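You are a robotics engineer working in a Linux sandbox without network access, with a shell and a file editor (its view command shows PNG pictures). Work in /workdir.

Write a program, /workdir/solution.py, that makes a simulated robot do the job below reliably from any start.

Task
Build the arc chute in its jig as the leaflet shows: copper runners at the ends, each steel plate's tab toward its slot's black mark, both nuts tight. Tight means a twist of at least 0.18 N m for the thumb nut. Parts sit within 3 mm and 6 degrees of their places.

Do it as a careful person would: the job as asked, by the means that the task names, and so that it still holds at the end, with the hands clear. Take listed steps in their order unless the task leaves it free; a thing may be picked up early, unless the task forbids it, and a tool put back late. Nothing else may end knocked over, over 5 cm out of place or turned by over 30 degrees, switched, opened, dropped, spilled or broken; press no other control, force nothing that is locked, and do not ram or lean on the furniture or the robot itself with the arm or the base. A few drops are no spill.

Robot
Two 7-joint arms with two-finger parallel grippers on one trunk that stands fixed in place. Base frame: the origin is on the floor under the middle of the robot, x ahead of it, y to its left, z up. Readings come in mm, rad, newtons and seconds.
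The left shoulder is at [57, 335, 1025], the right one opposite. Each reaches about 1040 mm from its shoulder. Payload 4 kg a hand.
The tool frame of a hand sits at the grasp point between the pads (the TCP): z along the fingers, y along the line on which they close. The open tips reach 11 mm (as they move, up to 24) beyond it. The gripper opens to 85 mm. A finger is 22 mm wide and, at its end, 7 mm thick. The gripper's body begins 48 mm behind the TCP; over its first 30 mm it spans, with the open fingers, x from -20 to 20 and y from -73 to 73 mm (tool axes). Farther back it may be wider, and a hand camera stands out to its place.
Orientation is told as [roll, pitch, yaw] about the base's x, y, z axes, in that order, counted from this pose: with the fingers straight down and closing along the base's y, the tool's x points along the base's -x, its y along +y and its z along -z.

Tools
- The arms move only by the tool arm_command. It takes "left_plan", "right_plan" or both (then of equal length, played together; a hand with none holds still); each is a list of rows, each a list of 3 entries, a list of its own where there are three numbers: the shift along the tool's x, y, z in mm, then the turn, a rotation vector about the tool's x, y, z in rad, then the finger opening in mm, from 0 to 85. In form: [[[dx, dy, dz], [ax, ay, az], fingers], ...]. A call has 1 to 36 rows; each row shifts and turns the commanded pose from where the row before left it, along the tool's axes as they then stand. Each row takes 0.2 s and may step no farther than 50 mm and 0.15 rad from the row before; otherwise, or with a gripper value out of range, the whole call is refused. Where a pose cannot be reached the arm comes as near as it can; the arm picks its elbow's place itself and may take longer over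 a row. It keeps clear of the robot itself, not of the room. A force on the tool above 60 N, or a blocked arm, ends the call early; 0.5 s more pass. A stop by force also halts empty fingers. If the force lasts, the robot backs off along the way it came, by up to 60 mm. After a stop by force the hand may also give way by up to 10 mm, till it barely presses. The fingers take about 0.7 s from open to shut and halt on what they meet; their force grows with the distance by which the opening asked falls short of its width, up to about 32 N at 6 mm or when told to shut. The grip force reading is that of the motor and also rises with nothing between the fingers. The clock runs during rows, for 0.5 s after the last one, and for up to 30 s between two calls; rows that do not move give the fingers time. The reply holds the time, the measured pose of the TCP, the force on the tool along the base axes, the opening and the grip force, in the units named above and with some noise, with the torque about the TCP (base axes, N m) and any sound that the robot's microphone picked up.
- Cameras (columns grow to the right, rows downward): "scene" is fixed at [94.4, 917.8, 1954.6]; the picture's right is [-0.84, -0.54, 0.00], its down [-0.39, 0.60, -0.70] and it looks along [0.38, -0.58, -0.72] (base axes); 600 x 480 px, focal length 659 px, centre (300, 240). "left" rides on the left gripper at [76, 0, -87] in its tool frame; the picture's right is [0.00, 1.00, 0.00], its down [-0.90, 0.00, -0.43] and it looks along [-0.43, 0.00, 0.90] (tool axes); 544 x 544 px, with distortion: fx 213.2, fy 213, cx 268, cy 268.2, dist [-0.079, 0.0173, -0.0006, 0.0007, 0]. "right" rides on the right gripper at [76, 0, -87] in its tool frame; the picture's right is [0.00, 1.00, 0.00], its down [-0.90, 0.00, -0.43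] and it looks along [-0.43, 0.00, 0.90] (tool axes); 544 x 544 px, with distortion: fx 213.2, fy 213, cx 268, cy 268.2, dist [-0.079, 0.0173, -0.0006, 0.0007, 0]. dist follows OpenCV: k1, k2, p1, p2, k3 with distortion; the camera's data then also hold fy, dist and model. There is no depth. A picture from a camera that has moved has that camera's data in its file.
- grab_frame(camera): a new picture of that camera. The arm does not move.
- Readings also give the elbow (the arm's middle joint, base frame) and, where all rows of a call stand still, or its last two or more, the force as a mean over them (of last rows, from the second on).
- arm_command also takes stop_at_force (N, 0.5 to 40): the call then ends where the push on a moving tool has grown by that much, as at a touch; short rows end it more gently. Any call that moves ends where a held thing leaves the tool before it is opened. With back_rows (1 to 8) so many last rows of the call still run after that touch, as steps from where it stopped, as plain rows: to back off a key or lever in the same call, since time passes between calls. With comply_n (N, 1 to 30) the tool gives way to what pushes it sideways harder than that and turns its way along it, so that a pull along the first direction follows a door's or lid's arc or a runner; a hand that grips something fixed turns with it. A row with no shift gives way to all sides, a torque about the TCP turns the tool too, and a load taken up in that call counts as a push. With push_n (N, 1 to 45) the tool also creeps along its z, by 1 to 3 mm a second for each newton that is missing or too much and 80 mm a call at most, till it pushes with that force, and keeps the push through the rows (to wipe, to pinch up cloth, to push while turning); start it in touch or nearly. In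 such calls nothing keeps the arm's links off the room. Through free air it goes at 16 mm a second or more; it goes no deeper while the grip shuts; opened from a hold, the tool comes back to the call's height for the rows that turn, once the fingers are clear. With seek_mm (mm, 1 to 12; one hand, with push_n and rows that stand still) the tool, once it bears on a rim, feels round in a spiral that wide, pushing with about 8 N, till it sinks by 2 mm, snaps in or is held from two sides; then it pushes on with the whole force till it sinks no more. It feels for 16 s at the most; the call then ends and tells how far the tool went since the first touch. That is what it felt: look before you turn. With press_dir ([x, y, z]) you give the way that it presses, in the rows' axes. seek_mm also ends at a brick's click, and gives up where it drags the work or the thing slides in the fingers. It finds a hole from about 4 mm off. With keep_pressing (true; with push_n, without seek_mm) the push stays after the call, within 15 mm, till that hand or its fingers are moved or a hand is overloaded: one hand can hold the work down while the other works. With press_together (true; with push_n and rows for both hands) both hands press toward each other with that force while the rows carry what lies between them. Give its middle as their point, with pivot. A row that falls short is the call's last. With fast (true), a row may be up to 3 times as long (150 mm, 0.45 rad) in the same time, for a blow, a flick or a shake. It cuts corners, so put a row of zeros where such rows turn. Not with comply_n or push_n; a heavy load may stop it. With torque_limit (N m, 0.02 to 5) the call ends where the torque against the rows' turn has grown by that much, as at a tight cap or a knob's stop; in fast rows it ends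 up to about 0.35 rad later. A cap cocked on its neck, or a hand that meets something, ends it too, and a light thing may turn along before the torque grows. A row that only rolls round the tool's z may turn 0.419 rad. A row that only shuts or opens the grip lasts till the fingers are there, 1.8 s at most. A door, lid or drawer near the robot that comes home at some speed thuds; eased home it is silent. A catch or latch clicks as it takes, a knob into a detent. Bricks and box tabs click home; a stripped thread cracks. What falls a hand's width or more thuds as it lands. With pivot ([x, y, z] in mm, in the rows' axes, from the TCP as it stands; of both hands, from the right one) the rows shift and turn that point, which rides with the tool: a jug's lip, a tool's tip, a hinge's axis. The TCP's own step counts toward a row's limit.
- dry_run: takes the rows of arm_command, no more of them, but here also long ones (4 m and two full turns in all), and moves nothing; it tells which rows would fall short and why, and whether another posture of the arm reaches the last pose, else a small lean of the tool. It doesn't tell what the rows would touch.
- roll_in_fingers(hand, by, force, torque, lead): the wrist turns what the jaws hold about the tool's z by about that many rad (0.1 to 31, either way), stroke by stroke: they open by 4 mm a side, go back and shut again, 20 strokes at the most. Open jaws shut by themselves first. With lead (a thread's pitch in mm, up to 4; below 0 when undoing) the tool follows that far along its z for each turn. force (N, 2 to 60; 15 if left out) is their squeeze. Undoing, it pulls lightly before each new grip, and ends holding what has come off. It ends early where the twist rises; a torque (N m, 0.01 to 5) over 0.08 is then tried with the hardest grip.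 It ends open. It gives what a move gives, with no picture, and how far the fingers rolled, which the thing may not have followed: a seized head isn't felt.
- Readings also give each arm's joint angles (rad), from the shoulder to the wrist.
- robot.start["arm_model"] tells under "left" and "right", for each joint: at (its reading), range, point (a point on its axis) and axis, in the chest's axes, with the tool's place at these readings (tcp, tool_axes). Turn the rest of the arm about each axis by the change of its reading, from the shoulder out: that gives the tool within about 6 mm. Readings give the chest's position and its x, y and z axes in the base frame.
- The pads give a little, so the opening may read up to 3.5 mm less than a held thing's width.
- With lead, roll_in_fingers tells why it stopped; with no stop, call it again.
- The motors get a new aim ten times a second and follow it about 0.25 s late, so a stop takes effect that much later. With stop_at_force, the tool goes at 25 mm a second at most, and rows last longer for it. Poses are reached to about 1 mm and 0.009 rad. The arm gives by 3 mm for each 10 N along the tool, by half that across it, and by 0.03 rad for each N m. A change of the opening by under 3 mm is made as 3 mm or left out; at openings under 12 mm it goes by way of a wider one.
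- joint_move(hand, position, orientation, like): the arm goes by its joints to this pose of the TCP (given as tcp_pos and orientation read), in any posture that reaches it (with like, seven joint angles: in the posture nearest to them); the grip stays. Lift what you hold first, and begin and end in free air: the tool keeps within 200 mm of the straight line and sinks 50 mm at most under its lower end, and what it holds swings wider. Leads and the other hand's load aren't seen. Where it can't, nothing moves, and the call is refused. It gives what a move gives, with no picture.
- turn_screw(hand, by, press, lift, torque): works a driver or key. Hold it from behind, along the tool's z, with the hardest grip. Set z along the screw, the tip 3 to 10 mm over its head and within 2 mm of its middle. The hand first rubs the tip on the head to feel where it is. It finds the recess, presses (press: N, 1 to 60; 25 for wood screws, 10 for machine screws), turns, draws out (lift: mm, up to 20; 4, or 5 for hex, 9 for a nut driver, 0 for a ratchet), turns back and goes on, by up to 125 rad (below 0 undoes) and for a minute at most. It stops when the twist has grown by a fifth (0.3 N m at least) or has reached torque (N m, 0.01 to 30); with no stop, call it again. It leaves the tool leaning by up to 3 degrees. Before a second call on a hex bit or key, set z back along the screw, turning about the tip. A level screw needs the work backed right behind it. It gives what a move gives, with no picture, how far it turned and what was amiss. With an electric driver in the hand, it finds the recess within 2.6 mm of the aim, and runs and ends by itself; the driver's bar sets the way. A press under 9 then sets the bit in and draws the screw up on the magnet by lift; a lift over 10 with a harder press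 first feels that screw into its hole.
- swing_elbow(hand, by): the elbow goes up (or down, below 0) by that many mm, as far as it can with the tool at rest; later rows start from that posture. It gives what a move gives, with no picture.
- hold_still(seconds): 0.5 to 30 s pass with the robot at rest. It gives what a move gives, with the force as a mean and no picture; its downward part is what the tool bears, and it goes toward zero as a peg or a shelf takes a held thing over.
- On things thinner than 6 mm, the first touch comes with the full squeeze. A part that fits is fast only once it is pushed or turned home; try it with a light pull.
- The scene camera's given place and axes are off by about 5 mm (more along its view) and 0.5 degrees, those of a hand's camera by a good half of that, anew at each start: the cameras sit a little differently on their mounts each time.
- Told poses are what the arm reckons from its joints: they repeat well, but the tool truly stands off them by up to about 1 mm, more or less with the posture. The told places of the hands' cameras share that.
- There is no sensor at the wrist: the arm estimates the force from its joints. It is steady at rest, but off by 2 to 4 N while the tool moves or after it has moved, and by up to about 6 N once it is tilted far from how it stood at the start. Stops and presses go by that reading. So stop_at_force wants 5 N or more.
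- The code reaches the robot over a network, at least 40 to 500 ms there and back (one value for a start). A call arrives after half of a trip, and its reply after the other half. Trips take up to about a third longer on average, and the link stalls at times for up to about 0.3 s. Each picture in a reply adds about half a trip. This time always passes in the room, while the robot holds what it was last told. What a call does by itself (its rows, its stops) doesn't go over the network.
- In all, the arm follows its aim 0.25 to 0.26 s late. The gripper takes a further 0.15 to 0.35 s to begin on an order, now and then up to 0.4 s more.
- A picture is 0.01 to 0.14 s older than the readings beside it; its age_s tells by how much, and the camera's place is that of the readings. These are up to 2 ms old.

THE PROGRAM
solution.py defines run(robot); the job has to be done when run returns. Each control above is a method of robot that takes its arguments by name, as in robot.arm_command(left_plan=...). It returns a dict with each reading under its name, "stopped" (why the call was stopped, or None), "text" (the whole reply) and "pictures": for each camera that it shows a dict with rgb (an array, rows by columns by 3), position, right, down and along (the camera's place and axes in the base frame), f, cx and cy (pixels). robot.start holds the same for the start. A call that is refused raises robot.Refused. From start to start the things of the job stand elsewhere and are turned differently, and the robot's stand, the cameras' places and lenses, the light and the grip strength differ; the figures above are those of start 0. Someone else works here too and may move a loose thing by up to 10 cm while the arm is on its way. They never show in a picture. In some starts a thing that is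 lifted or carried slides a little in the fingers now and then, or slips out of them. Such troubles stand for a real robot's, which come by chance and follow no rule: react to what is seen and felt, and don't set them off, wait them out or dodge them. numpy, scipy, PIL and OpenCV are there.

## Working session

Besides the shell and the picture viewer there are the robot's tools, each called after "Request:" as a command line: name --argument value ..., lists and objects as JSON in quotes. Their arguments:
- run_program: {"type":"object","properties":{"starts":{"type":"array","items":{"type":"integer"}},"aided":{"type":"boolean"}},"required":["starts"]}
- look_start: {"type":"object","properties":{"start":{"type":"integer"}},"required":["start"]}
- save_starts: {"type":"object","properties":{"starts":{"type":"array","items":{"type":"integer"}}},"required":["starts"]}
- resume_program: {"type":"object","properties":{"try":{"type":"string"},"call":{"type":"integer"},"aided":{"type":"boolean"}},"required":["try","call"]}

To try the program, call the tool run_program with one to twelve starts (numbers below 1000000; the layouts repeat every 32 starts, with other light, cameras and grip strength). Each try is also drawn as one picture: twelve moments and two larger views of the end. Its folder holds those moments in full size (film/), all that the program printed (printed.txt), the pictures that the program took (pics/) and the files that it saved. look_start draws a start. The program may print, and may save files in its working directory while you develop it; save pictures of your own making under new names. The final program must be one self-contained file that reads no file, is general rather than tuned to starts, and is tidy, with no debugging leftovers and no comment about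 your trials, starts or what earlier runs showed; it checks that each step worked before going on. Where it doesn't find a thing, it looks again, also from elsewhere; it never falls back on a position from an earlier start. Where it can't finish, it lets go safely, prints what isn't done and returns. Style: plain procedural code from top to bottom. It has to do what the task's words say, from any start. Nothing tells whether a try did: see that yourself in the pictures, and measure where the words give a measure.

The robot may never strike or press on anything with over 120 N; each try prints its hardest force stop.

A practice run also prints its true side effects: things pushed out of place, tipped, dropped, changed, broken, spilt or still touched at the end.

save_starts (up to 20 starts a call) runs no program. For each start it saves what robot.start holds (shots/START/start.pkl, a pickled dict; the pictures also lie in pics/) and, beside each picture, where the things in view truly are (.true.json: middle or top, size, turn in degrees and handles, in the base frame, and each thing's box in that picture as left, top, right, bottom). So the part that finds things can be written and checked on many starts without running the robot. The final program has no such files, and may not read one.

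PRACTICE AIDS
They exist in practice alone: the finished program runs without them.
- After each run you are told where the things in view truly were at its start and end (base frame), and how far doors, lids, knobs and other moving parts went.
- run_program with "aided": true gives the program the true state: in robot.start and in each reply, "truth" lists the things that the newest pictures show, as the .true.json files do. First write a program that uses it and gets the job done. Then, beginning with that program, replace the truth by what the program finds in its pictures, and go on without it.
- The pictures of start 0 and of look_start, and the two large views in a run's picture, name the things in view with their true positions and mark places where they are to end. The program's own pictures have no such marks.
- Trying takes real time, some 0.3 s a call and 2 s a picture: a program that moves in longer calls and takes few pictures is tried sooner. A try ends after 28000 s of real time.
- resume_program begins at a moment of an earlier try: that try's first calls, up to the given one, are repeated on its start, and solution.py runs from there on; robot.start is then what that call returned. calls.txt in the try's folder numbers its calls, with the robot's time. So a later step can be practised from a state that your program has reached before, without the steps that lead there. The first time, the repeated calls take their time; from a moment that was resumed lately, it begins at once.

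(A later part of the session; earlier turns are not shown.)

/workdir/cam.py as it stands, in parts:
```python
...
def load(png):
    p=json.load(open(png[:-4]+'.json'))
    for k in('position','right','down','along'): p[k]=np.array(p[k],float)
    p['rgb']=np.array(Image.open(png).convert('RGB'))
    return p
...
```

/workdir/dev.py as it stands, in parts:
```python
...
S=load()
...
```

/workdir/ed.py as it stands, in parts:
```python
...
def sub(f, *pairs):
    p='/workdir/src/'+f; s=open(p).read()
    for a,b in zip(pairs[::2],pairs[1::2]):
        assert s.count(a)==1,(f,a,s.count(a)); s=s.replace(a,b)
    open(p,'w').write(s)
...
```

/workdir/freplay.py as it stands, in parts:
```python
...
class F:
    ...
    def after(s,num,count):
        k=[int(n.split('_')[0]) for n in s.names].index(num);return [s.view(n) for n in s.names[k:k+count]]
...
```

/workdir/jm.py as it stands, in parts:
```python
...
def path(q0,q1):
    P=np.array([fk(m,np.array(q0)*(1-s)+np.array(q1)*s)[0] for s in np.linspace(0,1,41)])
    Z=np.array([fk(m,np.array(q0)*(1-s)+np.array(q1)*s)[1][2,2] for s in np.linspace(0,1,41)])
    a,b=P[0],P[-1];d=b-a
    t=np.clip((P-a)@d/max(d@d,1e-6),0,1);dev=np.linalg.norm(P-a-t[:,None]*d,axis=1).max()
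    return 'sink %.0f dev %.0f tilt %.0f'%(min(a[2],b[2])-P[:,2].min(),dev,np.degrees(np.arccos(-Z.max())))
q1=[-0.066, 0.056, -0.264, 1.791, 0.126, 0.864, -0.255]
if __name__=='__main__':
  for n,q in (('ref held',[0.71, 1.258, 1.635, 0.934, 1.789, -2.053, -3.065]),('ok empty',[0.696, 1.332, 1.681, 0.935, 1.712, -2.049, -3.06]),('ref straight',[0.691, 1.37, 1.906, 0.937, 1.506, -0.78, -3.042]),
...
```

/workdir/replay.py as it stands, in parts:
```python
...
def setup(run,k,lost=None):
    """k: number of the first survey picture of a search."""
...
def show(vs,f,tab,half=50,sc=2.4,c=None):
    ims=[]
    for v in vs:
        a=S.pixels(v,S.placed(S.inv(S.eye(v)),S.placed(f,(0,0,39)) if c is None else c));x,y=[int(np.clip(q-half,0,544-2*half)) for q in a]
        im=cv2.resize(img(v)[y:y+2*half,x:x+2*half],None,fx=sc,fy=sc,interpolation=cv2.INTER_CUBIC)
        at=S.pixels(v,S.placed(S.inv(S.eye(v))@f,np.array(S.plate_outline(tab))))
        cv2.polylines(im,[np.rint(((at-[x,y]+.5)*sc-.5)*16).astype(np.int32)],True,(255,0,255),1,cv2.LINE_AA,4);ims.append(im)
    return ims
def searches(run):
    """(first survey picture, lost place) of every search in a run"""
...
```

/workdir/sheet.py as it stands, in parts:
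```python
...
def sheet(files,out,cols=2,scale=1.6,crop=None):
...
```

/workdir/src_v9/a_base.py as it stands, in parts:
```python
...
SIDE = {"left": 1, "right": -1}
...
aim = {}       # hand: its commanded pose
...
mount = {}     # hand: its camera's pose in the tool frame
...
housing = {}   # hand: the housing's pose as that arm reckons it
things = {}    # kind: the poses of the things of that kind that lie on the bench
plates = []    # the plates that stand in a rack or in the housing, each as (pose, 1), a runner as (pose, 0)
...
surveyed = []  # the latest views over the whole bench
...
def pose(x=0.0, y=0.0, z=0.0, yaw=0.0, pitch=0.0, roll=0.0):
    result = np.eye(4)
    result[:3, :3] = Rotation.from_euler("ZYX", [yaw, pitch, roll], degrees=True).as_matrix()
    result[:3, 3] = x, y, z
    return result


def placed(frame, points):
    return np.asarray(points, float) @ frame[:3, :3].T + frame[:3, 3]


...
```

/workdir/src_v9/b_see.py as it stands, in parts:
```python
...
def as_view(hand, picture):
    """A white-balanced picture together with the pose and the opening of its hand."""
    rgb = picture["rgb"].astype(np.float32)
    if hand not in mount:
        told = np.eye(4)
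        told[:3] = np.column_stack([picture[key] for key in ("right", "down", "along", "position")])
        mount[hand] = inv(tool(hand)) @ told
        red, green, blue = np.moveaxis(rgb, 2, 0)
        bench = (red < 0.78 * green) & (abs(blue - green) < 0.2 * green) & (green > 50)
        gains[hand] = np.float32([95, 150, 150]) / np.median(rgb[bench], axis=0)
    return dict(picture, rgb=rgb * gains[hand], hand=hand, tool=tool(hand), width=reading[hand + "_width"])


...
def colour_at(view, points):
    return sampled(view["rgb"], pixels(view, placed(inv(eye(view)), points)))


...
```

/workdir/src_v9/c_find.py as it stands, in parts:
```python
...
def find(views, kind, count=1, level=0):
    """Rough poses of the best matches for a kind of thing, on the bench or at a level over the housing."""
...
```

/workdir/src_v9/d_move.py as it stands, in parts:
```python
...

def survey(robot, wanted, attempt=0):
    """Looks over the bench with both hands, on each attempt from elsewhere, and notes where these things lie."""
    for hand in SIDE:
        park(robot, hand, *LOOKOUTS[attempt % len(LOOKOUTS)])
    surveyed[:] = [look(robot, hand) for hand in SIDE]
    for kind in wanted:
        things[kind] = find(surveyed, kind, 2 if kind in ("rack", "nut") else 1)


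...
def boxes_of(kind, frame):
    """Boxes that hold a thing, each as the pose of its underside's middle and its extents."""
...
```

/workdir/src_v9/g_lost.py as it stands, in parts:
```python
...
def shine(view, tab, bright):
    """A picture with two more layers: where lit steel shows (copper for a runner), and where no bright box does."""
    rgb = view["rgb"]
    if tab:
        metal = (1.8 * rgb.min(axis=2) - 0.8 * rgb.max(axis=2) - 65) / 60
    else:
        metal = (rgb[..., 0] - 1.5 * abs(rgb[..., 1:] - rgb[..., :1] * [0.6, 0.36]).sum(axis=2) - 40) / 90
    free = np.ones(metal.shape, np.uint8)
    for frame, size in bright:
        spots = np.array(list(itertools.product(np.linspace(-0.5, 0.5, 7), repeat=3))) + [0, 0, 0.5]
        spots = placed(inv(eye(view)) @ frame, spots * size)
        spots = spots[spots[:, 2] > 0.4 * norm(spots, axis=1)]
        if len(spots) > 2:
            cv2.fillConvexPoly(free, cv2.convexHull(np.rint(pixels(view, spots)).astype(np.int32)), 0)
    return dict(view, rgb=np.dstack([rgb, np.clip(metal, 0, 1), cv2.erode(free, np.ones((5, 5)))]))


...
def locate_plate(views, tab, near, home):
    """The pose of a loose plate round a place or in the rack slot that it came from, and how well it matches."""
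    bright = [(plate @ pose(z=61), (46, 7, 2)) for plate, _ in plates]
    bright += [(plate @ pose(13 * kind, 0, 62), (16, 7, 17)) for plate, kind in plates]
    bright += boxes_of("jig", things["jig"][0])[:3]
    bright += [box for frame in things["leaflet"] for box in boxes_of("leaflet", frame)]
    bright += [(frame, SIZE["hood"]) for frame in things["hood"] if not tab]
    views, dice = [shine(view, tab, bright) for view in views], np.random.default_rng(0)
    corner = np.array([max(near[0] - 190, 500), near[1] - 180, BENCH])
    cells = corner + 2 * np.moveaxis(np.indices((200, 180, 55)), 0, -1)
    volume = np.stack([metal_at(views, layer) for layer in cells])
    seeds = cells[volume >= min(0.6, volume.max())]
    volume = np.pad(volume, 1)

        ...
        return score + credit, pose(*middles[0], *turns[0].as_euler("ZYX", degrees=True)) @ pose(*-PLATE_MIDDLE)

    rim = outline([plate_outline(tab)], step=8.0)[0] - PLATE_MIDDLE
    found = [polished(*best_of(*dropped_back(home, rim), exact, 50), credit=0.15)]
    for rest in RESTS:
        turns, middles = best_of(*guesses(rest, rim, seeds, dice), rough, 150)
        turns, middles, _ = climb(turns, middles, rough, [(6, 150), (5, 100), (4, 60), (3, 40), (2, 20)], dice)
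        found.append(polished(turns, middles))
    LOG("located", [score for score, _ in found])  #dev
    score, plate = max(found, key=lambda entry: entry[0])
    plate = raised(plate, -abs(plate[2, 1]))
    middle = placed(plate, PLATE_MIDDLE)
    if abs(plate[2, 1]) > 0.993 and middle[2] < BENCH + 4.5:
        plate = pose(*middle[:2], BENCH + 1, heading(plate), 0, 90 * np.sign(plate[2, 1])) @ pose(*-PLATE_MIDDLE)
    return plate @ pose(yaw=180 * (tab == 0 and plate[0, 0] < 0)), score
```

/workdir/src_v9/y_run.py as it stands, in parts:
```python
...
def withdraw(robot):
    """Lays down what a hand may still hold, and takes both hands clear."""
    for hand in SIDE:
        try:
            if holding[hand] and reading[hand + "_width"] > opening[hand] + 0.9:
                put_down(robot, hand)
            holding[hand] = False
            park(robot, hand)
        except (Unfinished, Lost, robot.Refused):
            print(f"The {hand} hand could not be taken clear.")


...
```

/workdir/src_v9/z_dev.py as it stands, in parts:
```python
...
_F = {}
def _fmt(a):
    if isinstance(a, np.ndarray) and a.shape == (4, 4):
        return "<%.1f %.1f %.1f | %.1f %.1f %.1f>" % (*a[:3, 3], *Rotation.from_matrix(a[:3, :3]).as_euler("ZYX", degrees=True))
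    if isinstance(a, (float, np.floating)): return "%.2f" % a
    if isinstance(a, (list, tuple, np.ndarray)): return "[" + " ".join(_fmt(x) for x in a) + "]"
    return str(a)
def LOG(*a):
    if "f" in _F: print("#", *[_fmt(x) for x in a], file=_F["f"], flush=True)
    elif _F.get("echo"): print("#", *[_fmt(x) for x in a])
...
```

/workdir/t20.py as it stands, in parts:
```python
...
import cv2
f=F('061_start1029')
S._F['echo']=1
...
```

```bash
cd /workdir; cat > t21.py <<'E'
from replay import *
import os
rows=[]
for d in sorted(glob.glob('runs/0[3456]*_start*')):
    if not os.path.exists(d+'/log.txt'): continue
    run=d[5:];L=open(d+'/log.txt').read().split('\n')
    loc=[[float(x) for x in l.split('[')[1].strip(']').split()] for l in L if l.startswith('# located')]
    try: ss=searches(run)
    except Exception: continue
    if len(loc)!=len(ss): continue
    cur=[]
    for (k,lost,at,sc),lc in zip(ss,loc):
        ts={}
        for j in range(k,k+8):
            tr=pickle.load(open(f'{d}/p{j:03d}.pkl','rb'))['truth']
            for t in tr or []:
                if t['size'][0]==2: ts[tuple(t['centre'])]=t
        if not ts: continue
        t=min(ts.values(),key=lambda t:np.linalg.norm(t['centre']-at));dist=np.linalg.norm(t['centre']-at)
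        cur.append([run,k,dist,'R' if 'runner' in t['name'] else 'P',sc,lc,t['centre']])
    for i,c in enumerate(cur):
        if c[2]>7: c[3]=next((x[3] for x in cur[i:] if x[2]<=7),'?')
    rows+=cur
pickle.dump(rows,open('v/rows.pkl','wb'))
for kind in 'RP?':
    print(kind,'true ',sorted(round(r[4],2) for r in rows if r[3]==kind and r[2]<=7)[:40])
    print(kind,'false',sorted(round(r[4],2) for r in rows if r[3]==kind and r[2]>7))
    print(kind,'home-slot score when it is elsewhere',sorted(r[5][0] for r in rows if r[3]==kind and len(r[5])==6 and (r[2]>7 or np.argmax(r[5])>0))[-15:])
    print(kind,'home-slot score when there',sorted(r[5][0] for r in rows if r[3]==kind and len(r[5])==6 and r[2]<=7 and np.argmax(r[5])==0))
E
python3 t21.py
```

```text
R true  [0.65, 0.69, 0.69, 0.7, 0.75, 0.88, 0.88, 0.91, 0.94, 0.95, 1.04, 1.09, 1.12, 1.14, 1.18, 1.19, 1.29, 1.3, 1.37, 1.38, 1.38, 1.38, 1.39, 1.39, 1.39, 1.39, 1.39, 1.4, 1.4, 1.4, 1.4, 1.53, 1.59, 1.62, 1.62, 1.63, 1.65, 1.65, 1.7, 1.7]
R false [0.83, 0.84, 0.84, 0.89]
R home-slot score when it is elsewhere [0.53, 0.54, 0.54, 0.54, 0.54, 0.54, 0.54, 0.55, 0.55, 0.55, 0.55, 0.55, 0.55, 0.63, 0.83]
R home-slot score when there [0.65, 0.69, 0.69, 0.7, 0.75, 0.88, 0.94, 1.04, 1.18]
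P true  [0.87, 0.92, 0.92, 0.92, 0.94, 0.95, 0.98, 1.0, 1.02, 1.04, 1.05, 1.06, 1.07, 1.07, 1.08, 1.08, 1.09, 1.1, 1.11, 1.11, 1.11, 1.11, 1.12, 1.12, 1.12, 1.13, 1.13, 1.13, 1.13, 1.15, 1.15, 1.15, 1.16, 1.16, 1.17, 1.17, 1.18, 1.18, 1.18, 1.18]
P false [0.54, 0.54, 0.54, 0.64, 0.65, 0.67, 0.69, 0.69, 0.72, 0.72, 0.72, 0.74, 0.81, 0.82, 0.94]
P home-slot score when it is elsewhere [0.71, 0.71, 0.71, 0.72, 0.72, 0.73, 0.73, 0.74, 0.75, 0.75, 0.76, 0.9, 1.04, 1.05, 1.13]
P home-slot score when there [0.92, 1.1, 1.13, 1.19, 1.24, 1.26, 1.29, 1.3, 1.3, 1.32, 1.34, 1.35, 1.35, 1.36, 1.36, 1.37, 1.39, 1.4]
? true  []
? false [0.54, 0.55, 0.61, 0.68, 0.7, 0.71, 0.77, 0.77, 0.78, 0.78, 0.79, 0.81, 1.01]
? home-slot score when it is elsewhere []
? home-slot score when there []
```

```bash
cd /workdir; cat > t22.py <<'E'
import pickle,numpy as np
rows=pickle.load(open('v/rows.pkl','rb'))
for r in rows:
    if r[3]=='R' and (r[4]<1.25 or r[2]>7 or r[5][0]>0.6): print(r[0],r[1],round(r[2],1),r[4],r[5],r[6])
E
python3 t22.py; nproc
```

```text
032_start104 10 1.5 1.71 [1.71, 1.71, 0.94, 0.64, 1.71] [723.0, -166.0, 741.0]
032_start104 18 1.1 1.73 [1.73, 1.73, 0.49, 0.66, 1.73] [724.0, -166.0, 741.0]
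032_start104 26 1.0 1.72 [1.72, 1.72, 1.04, 0.67, 1.72] [724.0, -166.0, 741.0]
032_start104 34 1.3 1.72 [1.72, 1.72, 0.48, 0.68, 1.72] [723.0, -166.0, 741.0]
032_start104 42 1.1 1.73 [1.73, 1.73, 0.96, 0.59, 1.72] [723.0, -166.0, 741.0]
032_start104 50 0.7 1.72 [1.72, 1.72, 0.74, 0.59, 1.72] [722.0, -165.0, 741.0]
032_start104 58 0.7 1.72 [1.72, 1.72, 0.64, 0.56, 1.72] [722.0, -165.0, 741.0]
032_start104 66 0.6 1.72 [1.72, 1.72, 1.03, 0.67, 1.72] [723.0, -165.0, 741.0]
032_start104 74 1.3 1.72 [1.72, 1.72, 1.0, 0.64, 1.71] [719.0, -166.0, 741.0]
032_start104 82 1.0 1.73 [1.73, 1.73, 1.09, 0.69, 1.73] [719.0, -165.0, 741.0]
032_start104 90 0.9 1.72 [1.72, 1.72, 1.05, 0.68, 1.72] [718.0, -166.0, 741.0]
032_start104 98 0.7 1.72 [1.72, 1.72, 0.43, 0.77, 1.72] [717.0, -165.0, 741.0]
032_start104 106 1.1 1.72 [1.72, 1.72, 0.69, 0.56, 1.72] [716.0, -165.0, 741.0]
036_start104 0 1.3 1.71 [1.71, 1.71, 0.61, 0.62, 1.71] [723.0, -166.0, 741.0]
036_start104 10 1.2 1.72 [1.72, 1.72, 0.51, 0.65, 1.72] [723.0, -166.0, 741.0]
036_start104 18 0.9 1.37 [1.37, 1.37, 0.78, 0.53, 1.37] [582.0, -223.0, 741.0]
037_start104 0 1.3 1.72 [1.72, 1.72, 0.52, 0.58, 1.71] [723.0, -166.0, 741.0]
037_start104 8 1.5 1.71 [1.71, 1.71, 0.79, 0.65, 1.71] [782.0, -164.0, 741.0]
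039_start110 11 2.0 1.19 [1.19, 1.19, 0.72, 0.49, 0.98] [600.0, -92.0, 741.0]
039_start110 19 0.5 1.72 [1.72, 1.72, 0.51, 0.51, 1.71] [599.0, -91.0, 741.0]
039_start110 27 0.6 1.74 [1.74, 1.74, 0.9, 0.49, 1.74] [583.0, -453.0, 741.0]
040_start119 11 2.5 1.62 [1.62, 1.62, 0.7, 0.57, 1.61] [677.0, 440.0, 741.0]
040_start125 12 1.9 1.71 [1.71, 1.71, 1.18, 0.55, 1.41] [653.0, 113.0, 741.0]
040_start125 20 1.7 1.76 [1.76, 1.76, 1.13, 0.71, 1.45] [654.0, 110.0, 741.0]
040_start125 28 1.3 1.71 [1.71, 1.71, 0.81, 0.64, 1.7] [656.0, 109.0, 741.0]
040_start125 36 1.8 1.7 [1.7, 1.7, 0.95, 0.63, 1.7] [638.0, 181.0, 741.0]
040_start127 10 0.3 1.73 [1.73, 1.73, 0.55, 0.69, 1.73] [655.0, -110.0, 741.0]
040_start127 18 0.4 1.73 [1.73, 1.73, 0.99, 0.72, 1.73] [655.0, -110.0, 741.0]
040_start127 26 0.7 1.73 [1.73, 1.72, 0.91, 0.52, 1.72] [656.0, -112.0, 741.0]
040_start127 34 0.2 1.7 [1.7, 1.7, 0.88, 0.62, 1.69] [642.0, -164.0, 741.0]
040_start127 42 0.4 1.75 [1.75, 1.75, 0.87, 0.49, 1.75] [616.0, -489.0, 741.0]
040_start127 51 1.3 1.59 [1.59, 1.59, 0.73, 0.61, 1.59] [677.0, 66.0, 752.0]
040_start127 61 1.4 1.63 [1.63, 1.63, 0.74, 0.5, 1.62] [677.0, 66.0, 752.0]
040_start127 69 1.3 1.62 [1.62, 1.62, 0.8, 0.59, 1.62] [676.0, 64.0, 752.0]
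040_start127 77 1.3 1.72 [1.72, 1.72, 0.82, 0.53, 1.72] [652.0, 428.0, 741.0]
041_start129 10 0.4 1.65 [1.65, 1.65, 0.59, 0.62, 1.58] [675.0, -253.0, 741.0]
041_start129 18 0.9 1.75 [1.75, 1.75, 0.43, 0.48, 1.75] [663.0, -484.0, 741.0]
041_start129 26 0.5 1.74 [1.74, 1.74, 0.44, 0.45, 1.74] [663.0, -483.0, 741.0]
041_start129 34 1.2 1.74 [1.74, 1.74, 0.43, 0.45, 1.72] [666.0, -484.0, 741.0]
041_start129 42 0.9 1.73 [1.73, 1.73, 0.44, 0.48, 1.72] [674.0, -447.0, 741.0]
041_start129 50 0.6 1.73 [1.73, 1.73, 0.55, 0.48, 1.73] [610.0, 13.0, 749.0]
041_start129 59 1.8 1.09 [0.85, 0.87, 1.09, 0.69, 0.94] [688.0, 398.0, 764.0]
041_start129 67 2.1 1.75 [1.75, 1.75, 0.8, 0.49, 1.75] [671.0, 531.0, 741.0]
041_start130 10 1.5 1.29 [1.29, 1.29, 0.9, 0.6, 1.29] [642.0, -105.0, 749.0]
041_start131 11 58.4 0.84 [0.81, 0.84, 0.59, 0.56, 0.67] [717.0, 344.0, 785.0]
041_start131 21 1.0 0.91 [0.35, 0.58, 0.91, 0.55, 0.9] [698.0, 344.0, 764.0]
041_start131 29 1.0 0.88 [0.4, 0.51, 0.88, 0.58, 0.79] [698.0, 344.0, 764.0]
041_start131 37 119.2 0.83 [0.83, 0.69, 0.57, 0.56, 0.69] [750.0, 215.0, 784.0]
041_start131 45 1.6 1.14 [0.35, 0.77, 1.14, 0.39, 1.13] [698.0, 344.0, 764.0]
041_start131 53 0.5 1.74 [1.74, 1.74, 1.07, 0.67, 1.74] [595.0, 372.0, 741.0]
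041_start132 11 1.3 1.72 [1.72, 1.72, 0.73, 0.58, 1.72] [611.0, 151.0, 741.0]
041_start133 11 82.9 0.89 [0.87, 0.89, 0.68, 0.51, 0.89] [750.0, 281.0, 784.0]
041_start133 21 2.3 0.95 [0.86, 0.89, 0.69, 0.95, 0.89] [740.0, 348.0, 784.0]
041_start134 10 2.4 1.65 [1.64, 1.65, 0.32, 0.63, 1.64] [749.0, -200.0, 748.0]
045_start136 19 2.4 0.94 [0.94, 0.42, 0.66, 0.42, 0.45, 0.64] [752.0, 348.0, 784.0]
045_start142 11 2.8 1.12 [0.54, 1.12, 0.88, 0.73, 0.72, 0.87] [606.0, 326.0, 741.0]
058_start137 10 1.8 0.69 [0.69, 0.43, 0.61, 0.41, 0.49, 0.64] [799.0, -346.0, 765.0]
058_start137 18 1.1 0.7 [0.7, 0.34, 0.61, 0.45, 0.46, 0.57] [799.0, -346.0, 765.0]
058_start137 28 0.9 0.65 [0.65, 0.42, 0.58, 0.4, 0.48, 0.6] [799.0, -346.0, 765.0]
058_start137 36 1.5 0.69 [0.69, 0.43, 0.58, 0.4, 0.46, 0.61] [799.0, -346.0, 765.0]
058_start137 46 1.6 0.75 [0.75, 0.42, 0.63, 0.49, 0.62, 0.72] [799.0, -346.0, 765.0]
058_start137 54 91.3 0.84 [0.83, 0.84, 0.84, 0.61, 0.56, 0.84] [799.0, -346.0, 765.0]
058_start137 62 1.8 0.88 [0.88, 0.82, 0.82, 0.62, 0.69, 0.76] [799.0, -346.0, 765.0]
058_start137 70 1.3 1.04 [1.04, 0.77, 0.77, 0.39, 0.55, 0.72] [799.0, -346.0, 765.0]
058_start148 10 0.8 1.74 [0.63, 1.74, 1.74, 0.95, 0.74, 1.74] [610.0, -131.0, 741.0]
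060_start154 11 1.2 1.18 [1.18, 0.56, 0.66, 0.5, 1.03, 0.66] [748.0, 344.0, 784.0]
2
```

```bash
cd /workdir; cat > t23.py <<'E'
from replay import *
from freplay import F
import copy
cases=[]
def snap(name,vs,near,home,truth):
    cases.append(dict(name=name,vs=vs,near=near,home=home,truth=np.array(truth,float),st={n:copy.deepcopy(getattr(S,n)) for n in('mount','things','plates','housing')}))
f=F('061_start1029');S.LOG=lambda *a:0
home=min((p for p,t in S.plates if t==0),key=lambda p:p[1,3])
S.plates[:]=[e for e in S.plates if e[0] is not home]
for first,sv in ((54,49),(78,72)):
    S.surveyed[:]=f.after(sv,2)
    for k in S.LOOSE: S.things[k]=S.find(S.surveyed,k,2 if k=='nut' else 1)
    snap(f'1029/{first}',f.after(first,6),(750 if first==54 else 620,-345),home,(749,-344,784))
for run,k,tr in [('045_start136',19,(752,348,784)),('060_start154',11,(748,344,784)),('058_start137',10,(799,-346,765)),('058_start137',28,(799,-346,765)),('058_start137',54,(799,-346,765)),('041_start131',11,(698,344,764)),('041_start131',21,(698,344,764)),('041_start131',37,(698,344,764)),('041_start133',11,(740,348,784)),('041_start133',21,(740,348,784)),('045_start142',11,(606,326,741)),('039_start110',11,(600,-92,741)),('041_start130',10,(642,-105,749)),('041_start129',59,(688,398,764)),('040_start125',12,(653,113,741)),('041_start134',10,(749,-200,748)),('058_start148',10,(610,-131,741))]:
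    vs,odd=setup(run,k,np.array(tr[:2]))
    S.plates[:]=[e for e in S.plates if np.hypot(*(e[0][:2,3]-tr[:2]))>9]
    sh=round(S.housing['left'][1,3]/50)*50
    near=np.clip(vs[2]['tool'][:2,3]+[-30,30*S.SIDE[vs[2]['hand']]],[600,-520],[760,520])
    side=1 if any(t==0 and abs(p[1,3]-sh)<100 for p,t in S.plates) else -1
    if tr[1]>300 and k<40: side=1
    home=S.pose(750,sh+side*345,745)
    print(run,k,near,home[:2,3],len(S.plates))
    snap(f'{run}/{k}',vs,near,home,tr)
pickle.dump(cases,open('/tmp/rcases.pkl','wb'))
for c in cases[:1]+cases[2:4]:
    S.mount.update(c['st']['mount'])
    for v in c['vs'][:4]:
        p=np.array([[c['truth'][0],c['truth'][1]+d,823.] for d in np.arange(-4,4.1,.5)]);col=S.colour_at(v,p);print(c['name'],col[np.argmax(col[:,0]-col[:,1])].round(),end='  ')
        p=np.array([[c['truth'][0]+14,c['truth'][1]+d,807.] for d in np.arange(-4,4.1,.5)]);col=S.colour_at(v,p);print(col[np.argmax(col[:,0]-col[:,1])].round())
E
python3 t23.py
```

```text
045_start136 19 [644.7 346.7] [750. 345.] 13
060_start154 11 [730.4 346.5] [750. 345.] 13
058_start137 10 [ 644.4 -346.3] [ 750. -345.] 13
058_start137 28 [ 645.3 -346.2] [ 750. -345.] 13
058_start137 54 [ 620. -520.] [ 750. -345.] 13
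041_start131 11 [730.3 345.7] [750. 345.] 13
041_start131 21 [730.7 345.9] [750. 345.] 13
041_start131 37 [689.6 126.1] [750. 345.] 13
041_start133 11 [644.  344.2] [750. 345.] 13
041_start133 21 [643.4 344.8] [750. 345.] 13
045_start142 11 [641.9 260.9] [750. 345.] 13
039_start110 11 [708.4 -65. ] [ 750. -345.] 13
041_start130 10 [638.5 -27.7] [ 750. -345.] 13
041_start129 59 [645.9 396.3] [750. 395.] 13
040_start125 12 [707.8  66.3] [750. 345.] 13
041_start134 10 [ 639.3 -164.5] [ 750. -395.] 13
058_start148 10 [636.6 -88.3] [ 750. -345.] 13
1029/54 [195. 164. 120.]  [194. 147. 104.]
1029/54 [172. 120.  85.]  [175. 121.  86.]
1029/54 [146. 101.  90.]  [188. 140. 120.]
1029/54 [84. 68. 46.]  [135. 102.  71.]
045_start136/19 [180. 121.  80.]  [156. 108.  75.]
045_start136/19 [208. 138. 109.]  [168. 118.  95.]
045_start136/19 [207. 153. 130.]  [178. 135. 104.]
045_start136/19 [178. 126.  86.]  [186. 129.  86.]
060_start154/11 [201. 134.  88.]  [186. 124.  89.]
060_start154/11 [249. 170. 122.]  [233. 162. 115.]
060_start154/11 [168. 109.  93.]  [179. 116.  98.]
060_start154/11 [213. 151. 104.]  [208. 160. 115.]
```

```bash
cd /workdir; cat > t24.py <<'E'
from dev import *
import inspect,multiprocessing as mp
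cases=pickle.load(open('/tmp/rcases.pkl','rb'))
src=open('src/g_lost.py').read()
old='metal = (rgb[..., 0] - 1.5 * abs(rgb[..., 1:] - rgb[..., :1] * [0.6, 0.36]).sum(axis=2) - 40) / 90'
assert old in src
V={'A':old,
'B':'metal = (rgb[..., 0] - 1.5 * abs(rgb[..., 1:] - rgb[..., :1] * [0.66, 0.46]).sum(axis=2) - 45) / 80',
'C':'r,g,b=np.moveaxis(rgb,2,0); metal = np.minimum((r - g - 0.5*abs(g - b - 0.2*r))/35, (r-70)/50)',
'D':'r,g,b=np.moveaxis(rgb,2,0); metal = np.minimum((r - g - 0.7*abs(g - b - 0.2*r)+10)/45, (r-80)/50)'}
def job(a):
    v,i=a;c=cases[i]
    exec(src.replace(old,V[v]).replace('LOG("located", [score for score, _ in found])','_F["found"]=found'),S.__dict__)
    for n,x in c['st'].items():
        o=getattr(S,n);o.clear();(o.update if isinstance(o,dict) else o.extend)(x)
    S.locate_plate(c['vs'],0,c['near'],c['home'])
    d=[(np.linalg.norm(S.placed(p,S.PLATE_MIDDLE)-c['truth']),s) for s,p in S._F['found']]
    return max([s for e,s in d if e<7],default=0),max([s for e,s in d if e>25],default=0)
if __name__=='__main__':
    vs=sys.argv[1]
    with mp.Pool(2) as p:
        for i,c in enumerate(cases):
            print(c['name'].ljust(18),'  '.join('%s %.2f/%.2f'%(v,*r) for v,r in zip(vs,p.map(job,[(v,i) for v in vs]))),flush=True)
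E
OMP_NUM_THREADS=1 OPENBLAS_NUM_THREADS=1 timeout 570 python3 t24.py ABCD
```

```text
1029/54            A 0.88/0.60  B 1.08/0.67  C 1.20/0.73  D 1.21/0.50
1029/78            A 0.82/0.54  B 1.04/0.93  C 1.03/0.51  D 1.12/0.50
045_start136/19    A 0.00/0.62  B 0.97/0.42  C 1.06/0.42  D 1.08/0.49
060_start154/11    A 1.18/0.56  B 1.29/0.59  C 1.33/0.54  D 1.32/0.54
058_start137/10    A 0.69/0.60  B 0.87/0.88  C 1.01/0.54  D 1.05/0.52
058_start137/28    A 0.66/0.60  B 0.82/0.86  C 0.98/0.46  D 1.03/0.50
058_start137/54    A 0.83/0.84  B 0.97/0.87  C 1.13/0.56  D 1.16/0.45
041_start131/11    A 0.00/0.85  B 0.00/0.96  C 0.00/1.07  D 0.00/1.05
041_start131/21    A 1.05/0.57  B 1.24/0.37  C 1.28/0.63  D 1.29/0.62
041_start131/37    A 1.22/0.85  B 1.45/0.96  C 1.52/0.97  D 1.52/0.94
041_start133/11    A 1.09/0.62  B 1.24/0.51  C 1.29/0.51  D 1.30/0.51
041_start133/21    A 1.09/0.65  B 1.27/0.47  C 1.33/0.47  D 1.33/0.48
045_start142/11    A 1.17/0.87  B 1.42/0.90  C 1.50/0.92  D 1.52/0.84
039_start110/11    A 1.49/0.58  B 1.50/0.82  C 1.51/0.86  D 1.51/0.83
041_start130/10    A 1.31/0.88  B 1.28/0.66  C 1.39/0.87  D 1.42/0.66
041_start129/59    A 1.24/0.48  B 1.43/0.45  C 1.47/0.68  D 1.46/0.66
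040_start125/12    A 1.76/0.73  B 1.77/0.75  C 1.77/0.95  D 1.77/0.89
041_start134/10    A 1.65/0.63  B 1.64/0.83  C 1.63/0.81  D 1.65/0.65
058_start148/10    A 1.74/0.71  B 1.73/0.77  C 1.75/0.63  D 1.75/0.63
```

```bash
cd /workdir; cat > t25.py <<'E'
from t24 import *
from replay import show
ims=[]
for i in (7,9,12,13,16):
    c=cases[i];print(c['name'],job(('D',i)))
    d=[(s,p) for s,p in S._F['found'] if np.linalg.norm(S.placed(p,S.PLATE_MIDDLE)-c['truth'])>25]
    s,p=max(d,key=lambda e:e[0]);print(S._fmt(p@S.pose(0,0,39)))
    ims+=show(c['vs'],p,0,50,2.0)
sheet(ims,6)
E
python3 t25.py
```

```text
041_start131/11 (0, np.float64(1.0470818924103769))
<716.6 343.7 784.8 | -3.5 -52.3 5.6>
041_start131/37 (np.float64(1.5207807392042878), np.float64(0.9371856675932294))
<724.4 104.6 747.7 | 91.4 6.6 93.4>
045_start142/11 (np.float64(1.5241883529020774), np.float64(0.8370698687696496))
<689.0 93.6 794.9 | -91.4 21.0 -1.2>
039_start110/11 (np.float64(1.5090335861250477), np.float64(0.8259976963416971))
<690.4 -4.1 762.1 | -173.3 83.3 95.6>
040_start125/12 (np.float64(1.7674940821657625), np.float64(0.8889301351320342))
<691.3 7.8 762.4 | -1.0 -84.6 -88.7>
```

View /workdir/v/a.png

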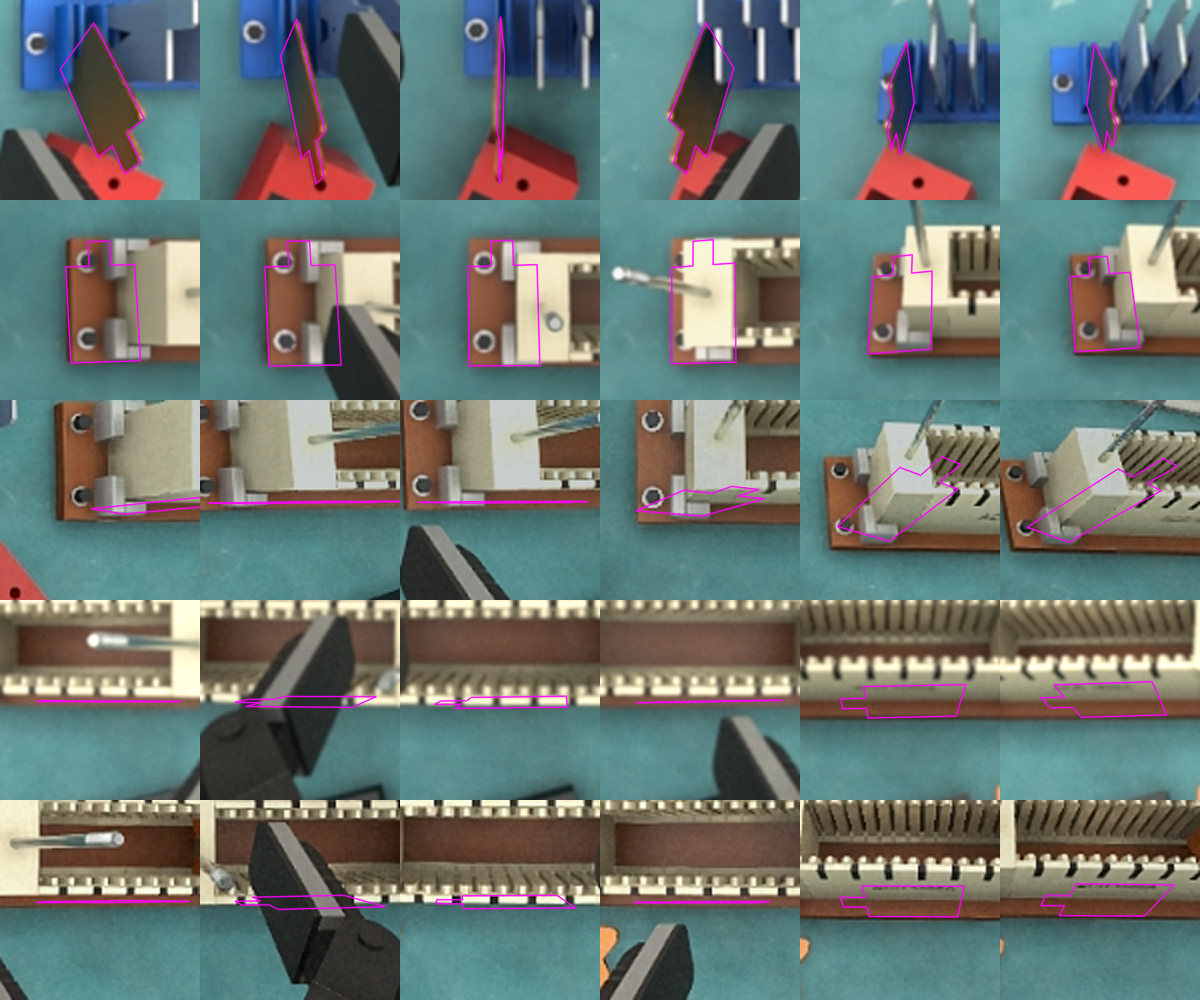

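```bash
cd /workdir; python3 - <<'E'
s=open('t24.py').read()
s=s.replace("(r-80)/50)'}","(r-80)/50)',\n'E':'r,g,b=np.moveaxis(rgb,2,0); metal = np.minimum((r - g - 0.7*abs(g - b - 0.2*r)+10)/45, (r-110)/50)',\n'G':'r,g,b=np.moveaxis(rgb,2,0); metal = np.minimum((r - g - 0.7*abs(g - b - 0.2*r)+10)/45, (g-70)/35)',\n'F':'r,g,b=np.moveaxis(rgb,2,0); metal = np.minimum((r - g - 0.7*abs(g - b - 0.2*r)+10)/45, (r-80)/50)'}")
s=s.replace("exec(src.replace(old,V[v])","exec(src.replace('[0])[:3]','[0])' if v=='F' else '[0])[:3]').replace(old,V[v])")
s=s.replace("src=open(","cases[7]['truth']=np.array([717,344,785.])\nsrc=open(")
open('t24.py','w').write(s)
E
OMP_NUM_THREADS=1 OPENBLAS_NUM_THREADS=1 timeout 570 python3 t24.py EFG
```

```text
1029/54            E 1.14/0.63  F 1.21/0.51  G 1.19/0.50
1029/78            E 1.07/0.57  F 1.12/0.46  G 1.01/0.45
045_start136/19    E 1.19/0.43  F 1.08/0.45  G 1.07/0.48
060_start154/11    E 1.31/0.51  F 1.32/0.53  G 1.32/0.52
058_start137/10    E 1.02/0.51  F 1.05/0.58  G 1.05/0.49
058_start137/28    E 0.95/0.61  F 1.03/0.48  G 1.02/0.43
058_start137/54    E 1.00/0.58  F 1.16/0.45  G 1.13/0.44
041_start131/11    E 0.90/0.64  F 1.05/0.73  G 0.96/0.59
041_start131/21    E 1.28/0.62  F 1.29/0.61  G 1.29/0.60
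041_start131/37    E 1.49/0.82  F 1.52/0.56  G 1.51/0.82
041_start133/11    E 1.31/0.48  F 1.30/0.47  G 1.30/0.50
041_start133/21    E 1.34/0.48  F 1.33/0.48  G 1.33/0.48
045_start142/11    E 1.52/0.67  F 1.52/0.74  G 1.52/0.54
039_start110/11    E 1.51/0.58  F 1.51/0.58  G 1.51/0.58
041_start130/10    E 1.44/0.61  F 1.43/0.62  G 1.42/0.61
041_start129/59    E 1.44/0.63  F 1.46/0.68  G 1.46/0.67
040_start125/12    E 1.77/0.58  F 1.77/0.58  G 1.77/0.58
041_start134/10    E 1.68/0.59  F 1.39/0.65  G 1.64/0.60
058_start148/10    E 1.75/0.63  F 1.75/0.74  G 1.73/0.78
```

```bash
cd /workdir; cp /tmp/rcases.pkl /tmp/rcases1.pkl; python3 - <<'E'
import re
s=open('t23.py').read()
a=s.index("f=F(");b=s.index("for run,k,tr in")
s=s[:a]+"S.LOG=lambda *a:0\n"+s[b:]
s=re.sub(r"for run,k,tr in \[.*\]:","for run,k,tr in [('040_start127',51,(677,66,752)),('040_start127',69,(676,64,752)),('041_start129',50,(610,13,749)),('037_start104',0,(723,-166,741)),('037_start104',8,(782,-164,741)),('040_start125',20,(654,110,741)),('040_start127',10,(655,-110,741)),('041_start131',11,(717,344,785))]:",s)
s=s[:s.index("for c in cases[:1]")]
open('t26.py','w').write(s)
E
python3 t26.py >/dev/null; OMP_NUM_THREADS=1 OPENBLAS_NUM_THREADS=1 timeout 570 python3 t24.py FG
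```

```text
040_start127/51    F 1.45/0.62  G 1.38/0.56
040_start127/69    F 1.51/0.62  G 1.47/0.70
041_start129/50    F 1.76/0.78  G 1.71/0.65
037_start104/0     F 1.74/0.63  G 1.74/0.63
037_start104/8     F 1.73/0.58  G 1.73/0.63
040_start125/20    F 1.76/0.64  G 1.75/0.74
040_start127/10    F 1.75/0.63  G 1.73/0.76
041_start131/11    F 1.05/0.73  G 0.96/0.59
```

```bash
cd /workdir; python3 - <<'E'
from ed import *
sub('g_lost.py','''        metal = (rgb[..., 0] - 1.5 * abs(rgb[..., 1:] - rgb[..., :1] * [0.6, 0.36]).sum(axis=2) - 40) / 90
''','''        red, green, blue = np.moveaxis(rgb, 2, 0)
        metal = np.minimum((red - green - 0.7 * abs(green - blue - 0.2 * red) + 10) / 45, (red - 80) / 50)
''','''    bright += boxes_of("jig", things["jig"][0])[:3]
''','''    bright += boxes_of("jig", things["jig"][0])[:3 if tab else None]
''')
sub('d_move.py','''def survey(robot, wanted, attempt=0):
    """Looks over the bench with both hands, on each attempt from elsewhere, and notes where these things lie."""
    for hand in SIDE:
''','''def inner_first():
    """Both hands, beginning with the one that is farther toward the other's side."""
    return sorted(SIDE, key=lambda hand: SIDE[hand] * aim[hand][1, 3])


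def survey(robot, wanted, attempt=0):
    """Looks over the bench with both hands, on each attempt from elsewhere, and notes where these things lie."""
    for hand in inner_first():
''')
sub('y_run.py','''    """Lays down what a hand may still hold, and takes both hands clear."""
    for hand in SIDE:''','''    """Lays down what a hand may still hold, and takes both hands clear."""
    for hand in inner_first():''')
E
for r in 060_start156 060_start153; do echo == $r; n=$(grep -n SABOTAGE runs/$r/log.txt | tail -1 | cut -d: -f1); tail -n +$n runs/$r/log.txt | grep -v "park\|find nut\|find leaflet\|PIC" | cut -c1-130 | grep "^#\|seize\|grasp" | head -60; done
```

```text
== 060_start156
# SABOTAGE
# LOST hood <613.2 52.7 883.2 | -60.7 -34.7 179.6>
# find hood <610.0 75.0 740.0 | -48.0 0.0 0.0> 0.52
# find filter <592.5 -315.0 740.0 | -60.0 0.0 0.0> 0.99
# find grille <562.5 -55.0 740.0 | 45.0 0.0 0.0> 0.53
# plan hood <610.0 75.0 740.0 | -48.0 0.0 0.0> 4.76 [left <0.0 0.0 0.0 | 0.0 0.0 0.0> 0 35 78.00 True]
499 t1290 l stack>bring>bring>take>grasp>travel>reach_for <603.4 80.2 897.8 | -48.2 -34.8 -179.8> w 85.0 F [0.0, -0.4, 3.5] Tz 0.1
500 t1291 l stack>bring>bring>take>grasp>travel>reach_for <604.7 81.2 898.6 | -47.9 -35.1 179.7> w 85.0 F [0.4, -0.6, 3.1] Tz 0.23
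# refine [-1.96 6.09 -0.06] 0.35
# find hood <610.0 75.0 740.0 | -48.0 0.0 0.0> 0.52
# find filter <592.5 -315.0 740.0 | -60.0 0.0 0.0> 0.99
# find grille <562.5 -55.0 740.0 | 48.0 0.0 0.0> 0.52
# plan hood <610.0 75.0 740.0 | -48.0 0.0 0.0> 4.76 [left <0.0 0.0 0.0 | 0.0 0.0 0.0> 0 35 78.00 True]
507 t1310 l stack>bring>bring>take>grasp>travel>reach_for <603.7 79.9 898.0 | -48.0 -35.0 -179.9> w 85.0 F [0.7, -0.2, 3.6] Tz 0.1
# refine [-2.61 5.89 -0.06] 0.35
# find hood <607.5 72.5 740.0 | -48.0 0.0 0.0> 0.53
# find filter <620.0 -362.5 740.0 | -60.0 0.0 0.0> 0.58
# find grille <560.0 -57.5 740.0 | 45.0 0.0 0.0> 0.51
# plan hood <607.5 72.5 740.0 | -48.0 0.0 0.0> 4.74 [left <0.0 0.0 0.0 | 0.0 0.0 0.0> 0 35 78.00 True]
514 t1330 l stack>bring>bring>take>grasp>travel>reach_for <601.8 78.3 898.8 | -48.1 -34.8 179.8> w 85.0 F [2.4, -0.9, 3.9] Tz 0.06
# refine [3.56 -2.91 -1.53] 0.34
# find hood <607.5 77.5 740.0 | -51.0 0.0 0.0> 0.60
# find filter <592.5 -315.0 740.0 | -60.0 0.0 0.0> 0.95
# plan hood <607.5 77.5 740.0 | -51.0 0.0 0.0> 4.78 [left <0.0 0.0 0.0 | 0.0 0.0 0.0> 0 35 78.00 True]
522 t1352 l stack>bring>bring>take>grasp>travel>reach_for <602.4 83.1 898.1 | -51.1 -34.9 -179.9> w 85.0 F [1.1, 0.3, 2.9] Tz 0.19
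# refine [-4.11 5.87 2.85] 0.36
524 t1354 l stack>bring>bring>take>grasp>reach_for <602.7 83.2 828.2 | -51.1 -34.9 -179.9> w 78.4 F [2.2, -1.2, 3.5] Tz 0.12 J-0.1
525 t1357 l stack>bring>bring>take>grasp <602.1 83.1 783.1 | -51.1 -34.9 -179.9> w 78.4 F [0.7, -0.2, 2.8] Tz 0.23 J-0.1,0.9,-0.5,
526 t1359 l stack>bring>bring>take>grasp>seize>grip <601.9 83.5 783.0 | -50.9 -35.1 179.7> w 68.2 F [1.2, 0.3, 2.9] Tz 0.16 J-0.1,
527 t1360 l stack>bring>bring>take>grasp>grip <601.9 83.5 783.0 | -50.9 -35.1 179.7> w 78.0 F [1.4, 0.4, 3.0] Tz 0.15 J-0.1,0.9,-0
# find hood <605.0 80.0 740.0 | -48.0 0.0 0.0> 0.51
# find filter <592.5 -315.0 740.0 | -60.0 0.0 0.0> 0.98
# find grille <565.0 -52.5 740.0 | 45.0 0.0 0.0> 0.55
# plan hood <605.0 80.0 740.0 | -48.0 0.0 0.0> 4.70 [left <0.0 0.0 0.0 | 0.0 0.0 0.0> 0 35 78.00 True]
536 t1384 l stack>bring>bring>take>grasp>travel>reach_for <598.2 85.4 897.4 | -48.3 -34.9 180.0> w 85.0 F [1.8, 0.9, 3.4] Tz 0.19 
537 t1385 l stack>bring>bring>take>grasp>travel>reach_for <599.2 85.3 897.7 | -47.9 -35.0 180.0> w 85.0 F [1.9, 0.7, 3.4] Tz 0.02 
# refine [-0.20 -2.12 1.77] 0.12
539 t1388 l stack>bring>bring>take>grasp>reach_for <599.4 85.9 827.7 | -47.9 -35.0 180.0> w 78.0 F [0.7, -0.6, 3.4] Tz 0.23 J-0.1,
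540 t1391 l stack>bring>bring>take>grasp <600.4 85.7 783.7 | -48.3 -35.0 180.0> w 78.0 F [1.6, -0.1, 3.8] Tz 0.26 J-0.1,0.9,-0.5,1
541 t1392 l stack>bring>bring>take>grasp>seize>grip <600.1 85.7 783.7 | -48.4 -34.9 -179.9> w 67.5 F [1.4, 0.2, 4.2] Tz 0.22 J-0.1
542 t1394 l stack>bring>bring>take>grasp>grip <600.1 85.7 783.8 | -48.4 -34.9 180.0> w 78.8 F [1.6, -0.1, 3.6] Tz 0.25 J-0.1,0.9,-
# find hood <610.0 75.0 740.0 | -45.0 0.0 0.0> 0.52
# find filter <592.5 -315.0 740.0 | -60.0 0.0 0.0> 0.98
# find grille <562.5 -57.5 740.0 | 48.0 0.0 0.0> 0.53
# plan hood <610.0 75.0 740.0 | -45.0 0.0 0.0> 4.71 [left <0.0 0.0 0.0 | 0.0 0.0 0.0> 0 35 78.00 True]
548 t1413 l stack>bring>bring>take>grasp>travel>reach_for <605.3 80.2 898.4 | -44.6 -35.0 179.7> w 85.0 F [1.8, -0.8, 2.0] Tz 0.26
# refine [-1.15 1.53 0.91] 0.09
550 t1415 l stack>bring>bring>take>grasp>reach_for <604.3 80.1 828.3 | -45.3 -35.1 -179.7> w 78.4 F [1.0, 0.1, 3.8] Tz 0.15 J-0.0,
551 t1418 l stack>bring>bring>take>grasp <604.6 80.6 782.8 | -45.3 -35.1 -179.7> w 78.4 F [1.8, 0.1, 3.8] Tz 0.17 J-0.0,0.9,-0.4,1
552 t1420 l stack>bring>bring>take>grasp>seize>grip <604.1 80.4 783.7 | -45.4 -35.2 -179.9> w 68.9 F [-0.2, 1.1, 6.7] Tz -0.13 J-0
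553 t1422 l stack>bring>bring>take>grasp>grip <604.9 80.1 782.7 | -44.9 -35.1 -179.9> w 78.0 F [1.9, 0.4, 4.2] Tz 0.09 J-0.0,0.9,-
# find hood <607.5 70.0 740.0 | -48.0 0.0 0.0> 0.57
# find filter <620.0 -362.5 740.0 | -60.0 0.0 0.0> 0.57
# find grille <560.0 -57.5 740.0 | 45.0 0.0 0.0> 0.52
# plan hood <607.5 70.0 740.0 | -48.0 0.0 0.0> 4.75 [left <0.0 0.0 0.0 | 0.0 0.0 0.0> 0 35 78.00 True]
560 t1444 l stack>bring>bring>take>grasp>travel>reach_for <601.9 75.4 898.1 | -47.8 -35.1 180.0> w 84.7 F [1.5, -0.2, 3.9] Tz 0.16
# refine [3.46 -1.19 -0.56] 0.34
562 t1446 l stack>bring>bring>take>grasp>reach_for <602.5 75.9 828.8 | -47.8 -35.1 180.0> w 78.0 F [1.0, 0.6, 4.3] Tz 0.15 J-0.0,0
563 t1449 l stack>bring>bring>take>grasp <601.9 75.4 783.2 | -48.3 -35.0 179.9> w 78.0 F [1.4, 0.2, 2.6] Tz 0.06 J-0.0,0.9,-0.5,1.
564 t1451 l stack>bring>bring>take>grasp>seize>grip <602.5 75.9 784.5 | -48.0 -35.1 179.9> w 66.8 F [3.1, 0.4, 3.8] Tz 0.09 J-0.0,
== 060_start153
# SABOTAGE
# LOST grille <721.2 6.4 908.3 | -89.6 -34.9 179.1>
# pressed [725.10 0.18 852.00] True -8.09
# find grille <725.0 -2.5 840.0 | -87.0 0.0 0.0> 0.43
# plan grille <725.0 -2.5 840.0 | -87.0 0.0 0.0> 7.12 [left <0.0 0.0 0.0 | 0.0 0.0 0.0> 0 35 78.00 True]
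686 t1756 l stack>bring>bring>take>grasp>travel>reach_for <724.2 4.9 977.4 | -87.4 -34.9 -179.7> w 84.8 F [0.3, -0.2, -1.1] Tz -0.
# refine [6.16 0.89 2.47] 0.17
# find grille <730.0 -2.5 840.0 | -87.0 0.0 0.0> 0.45
# plan grille <730.0 -2.5 840.0 | -87.0 0.0 0.0> 8.59 [left <0.0 0.0 0.0 | 0.0 0.0 0.0> 0 40 78.00 True]
701 t1806 l stack>bring>bring>take>grasp>travel>reach_for <730.1 6.1 976.8 | -86.7 -40.0 179.8> w 84.8 F [0.2, 0.7, -2.6] Tz -0.16
# refine [-1.51 3.36 -2.93] 0.40
# UNFINISHED the grille could not be found or picked up
```

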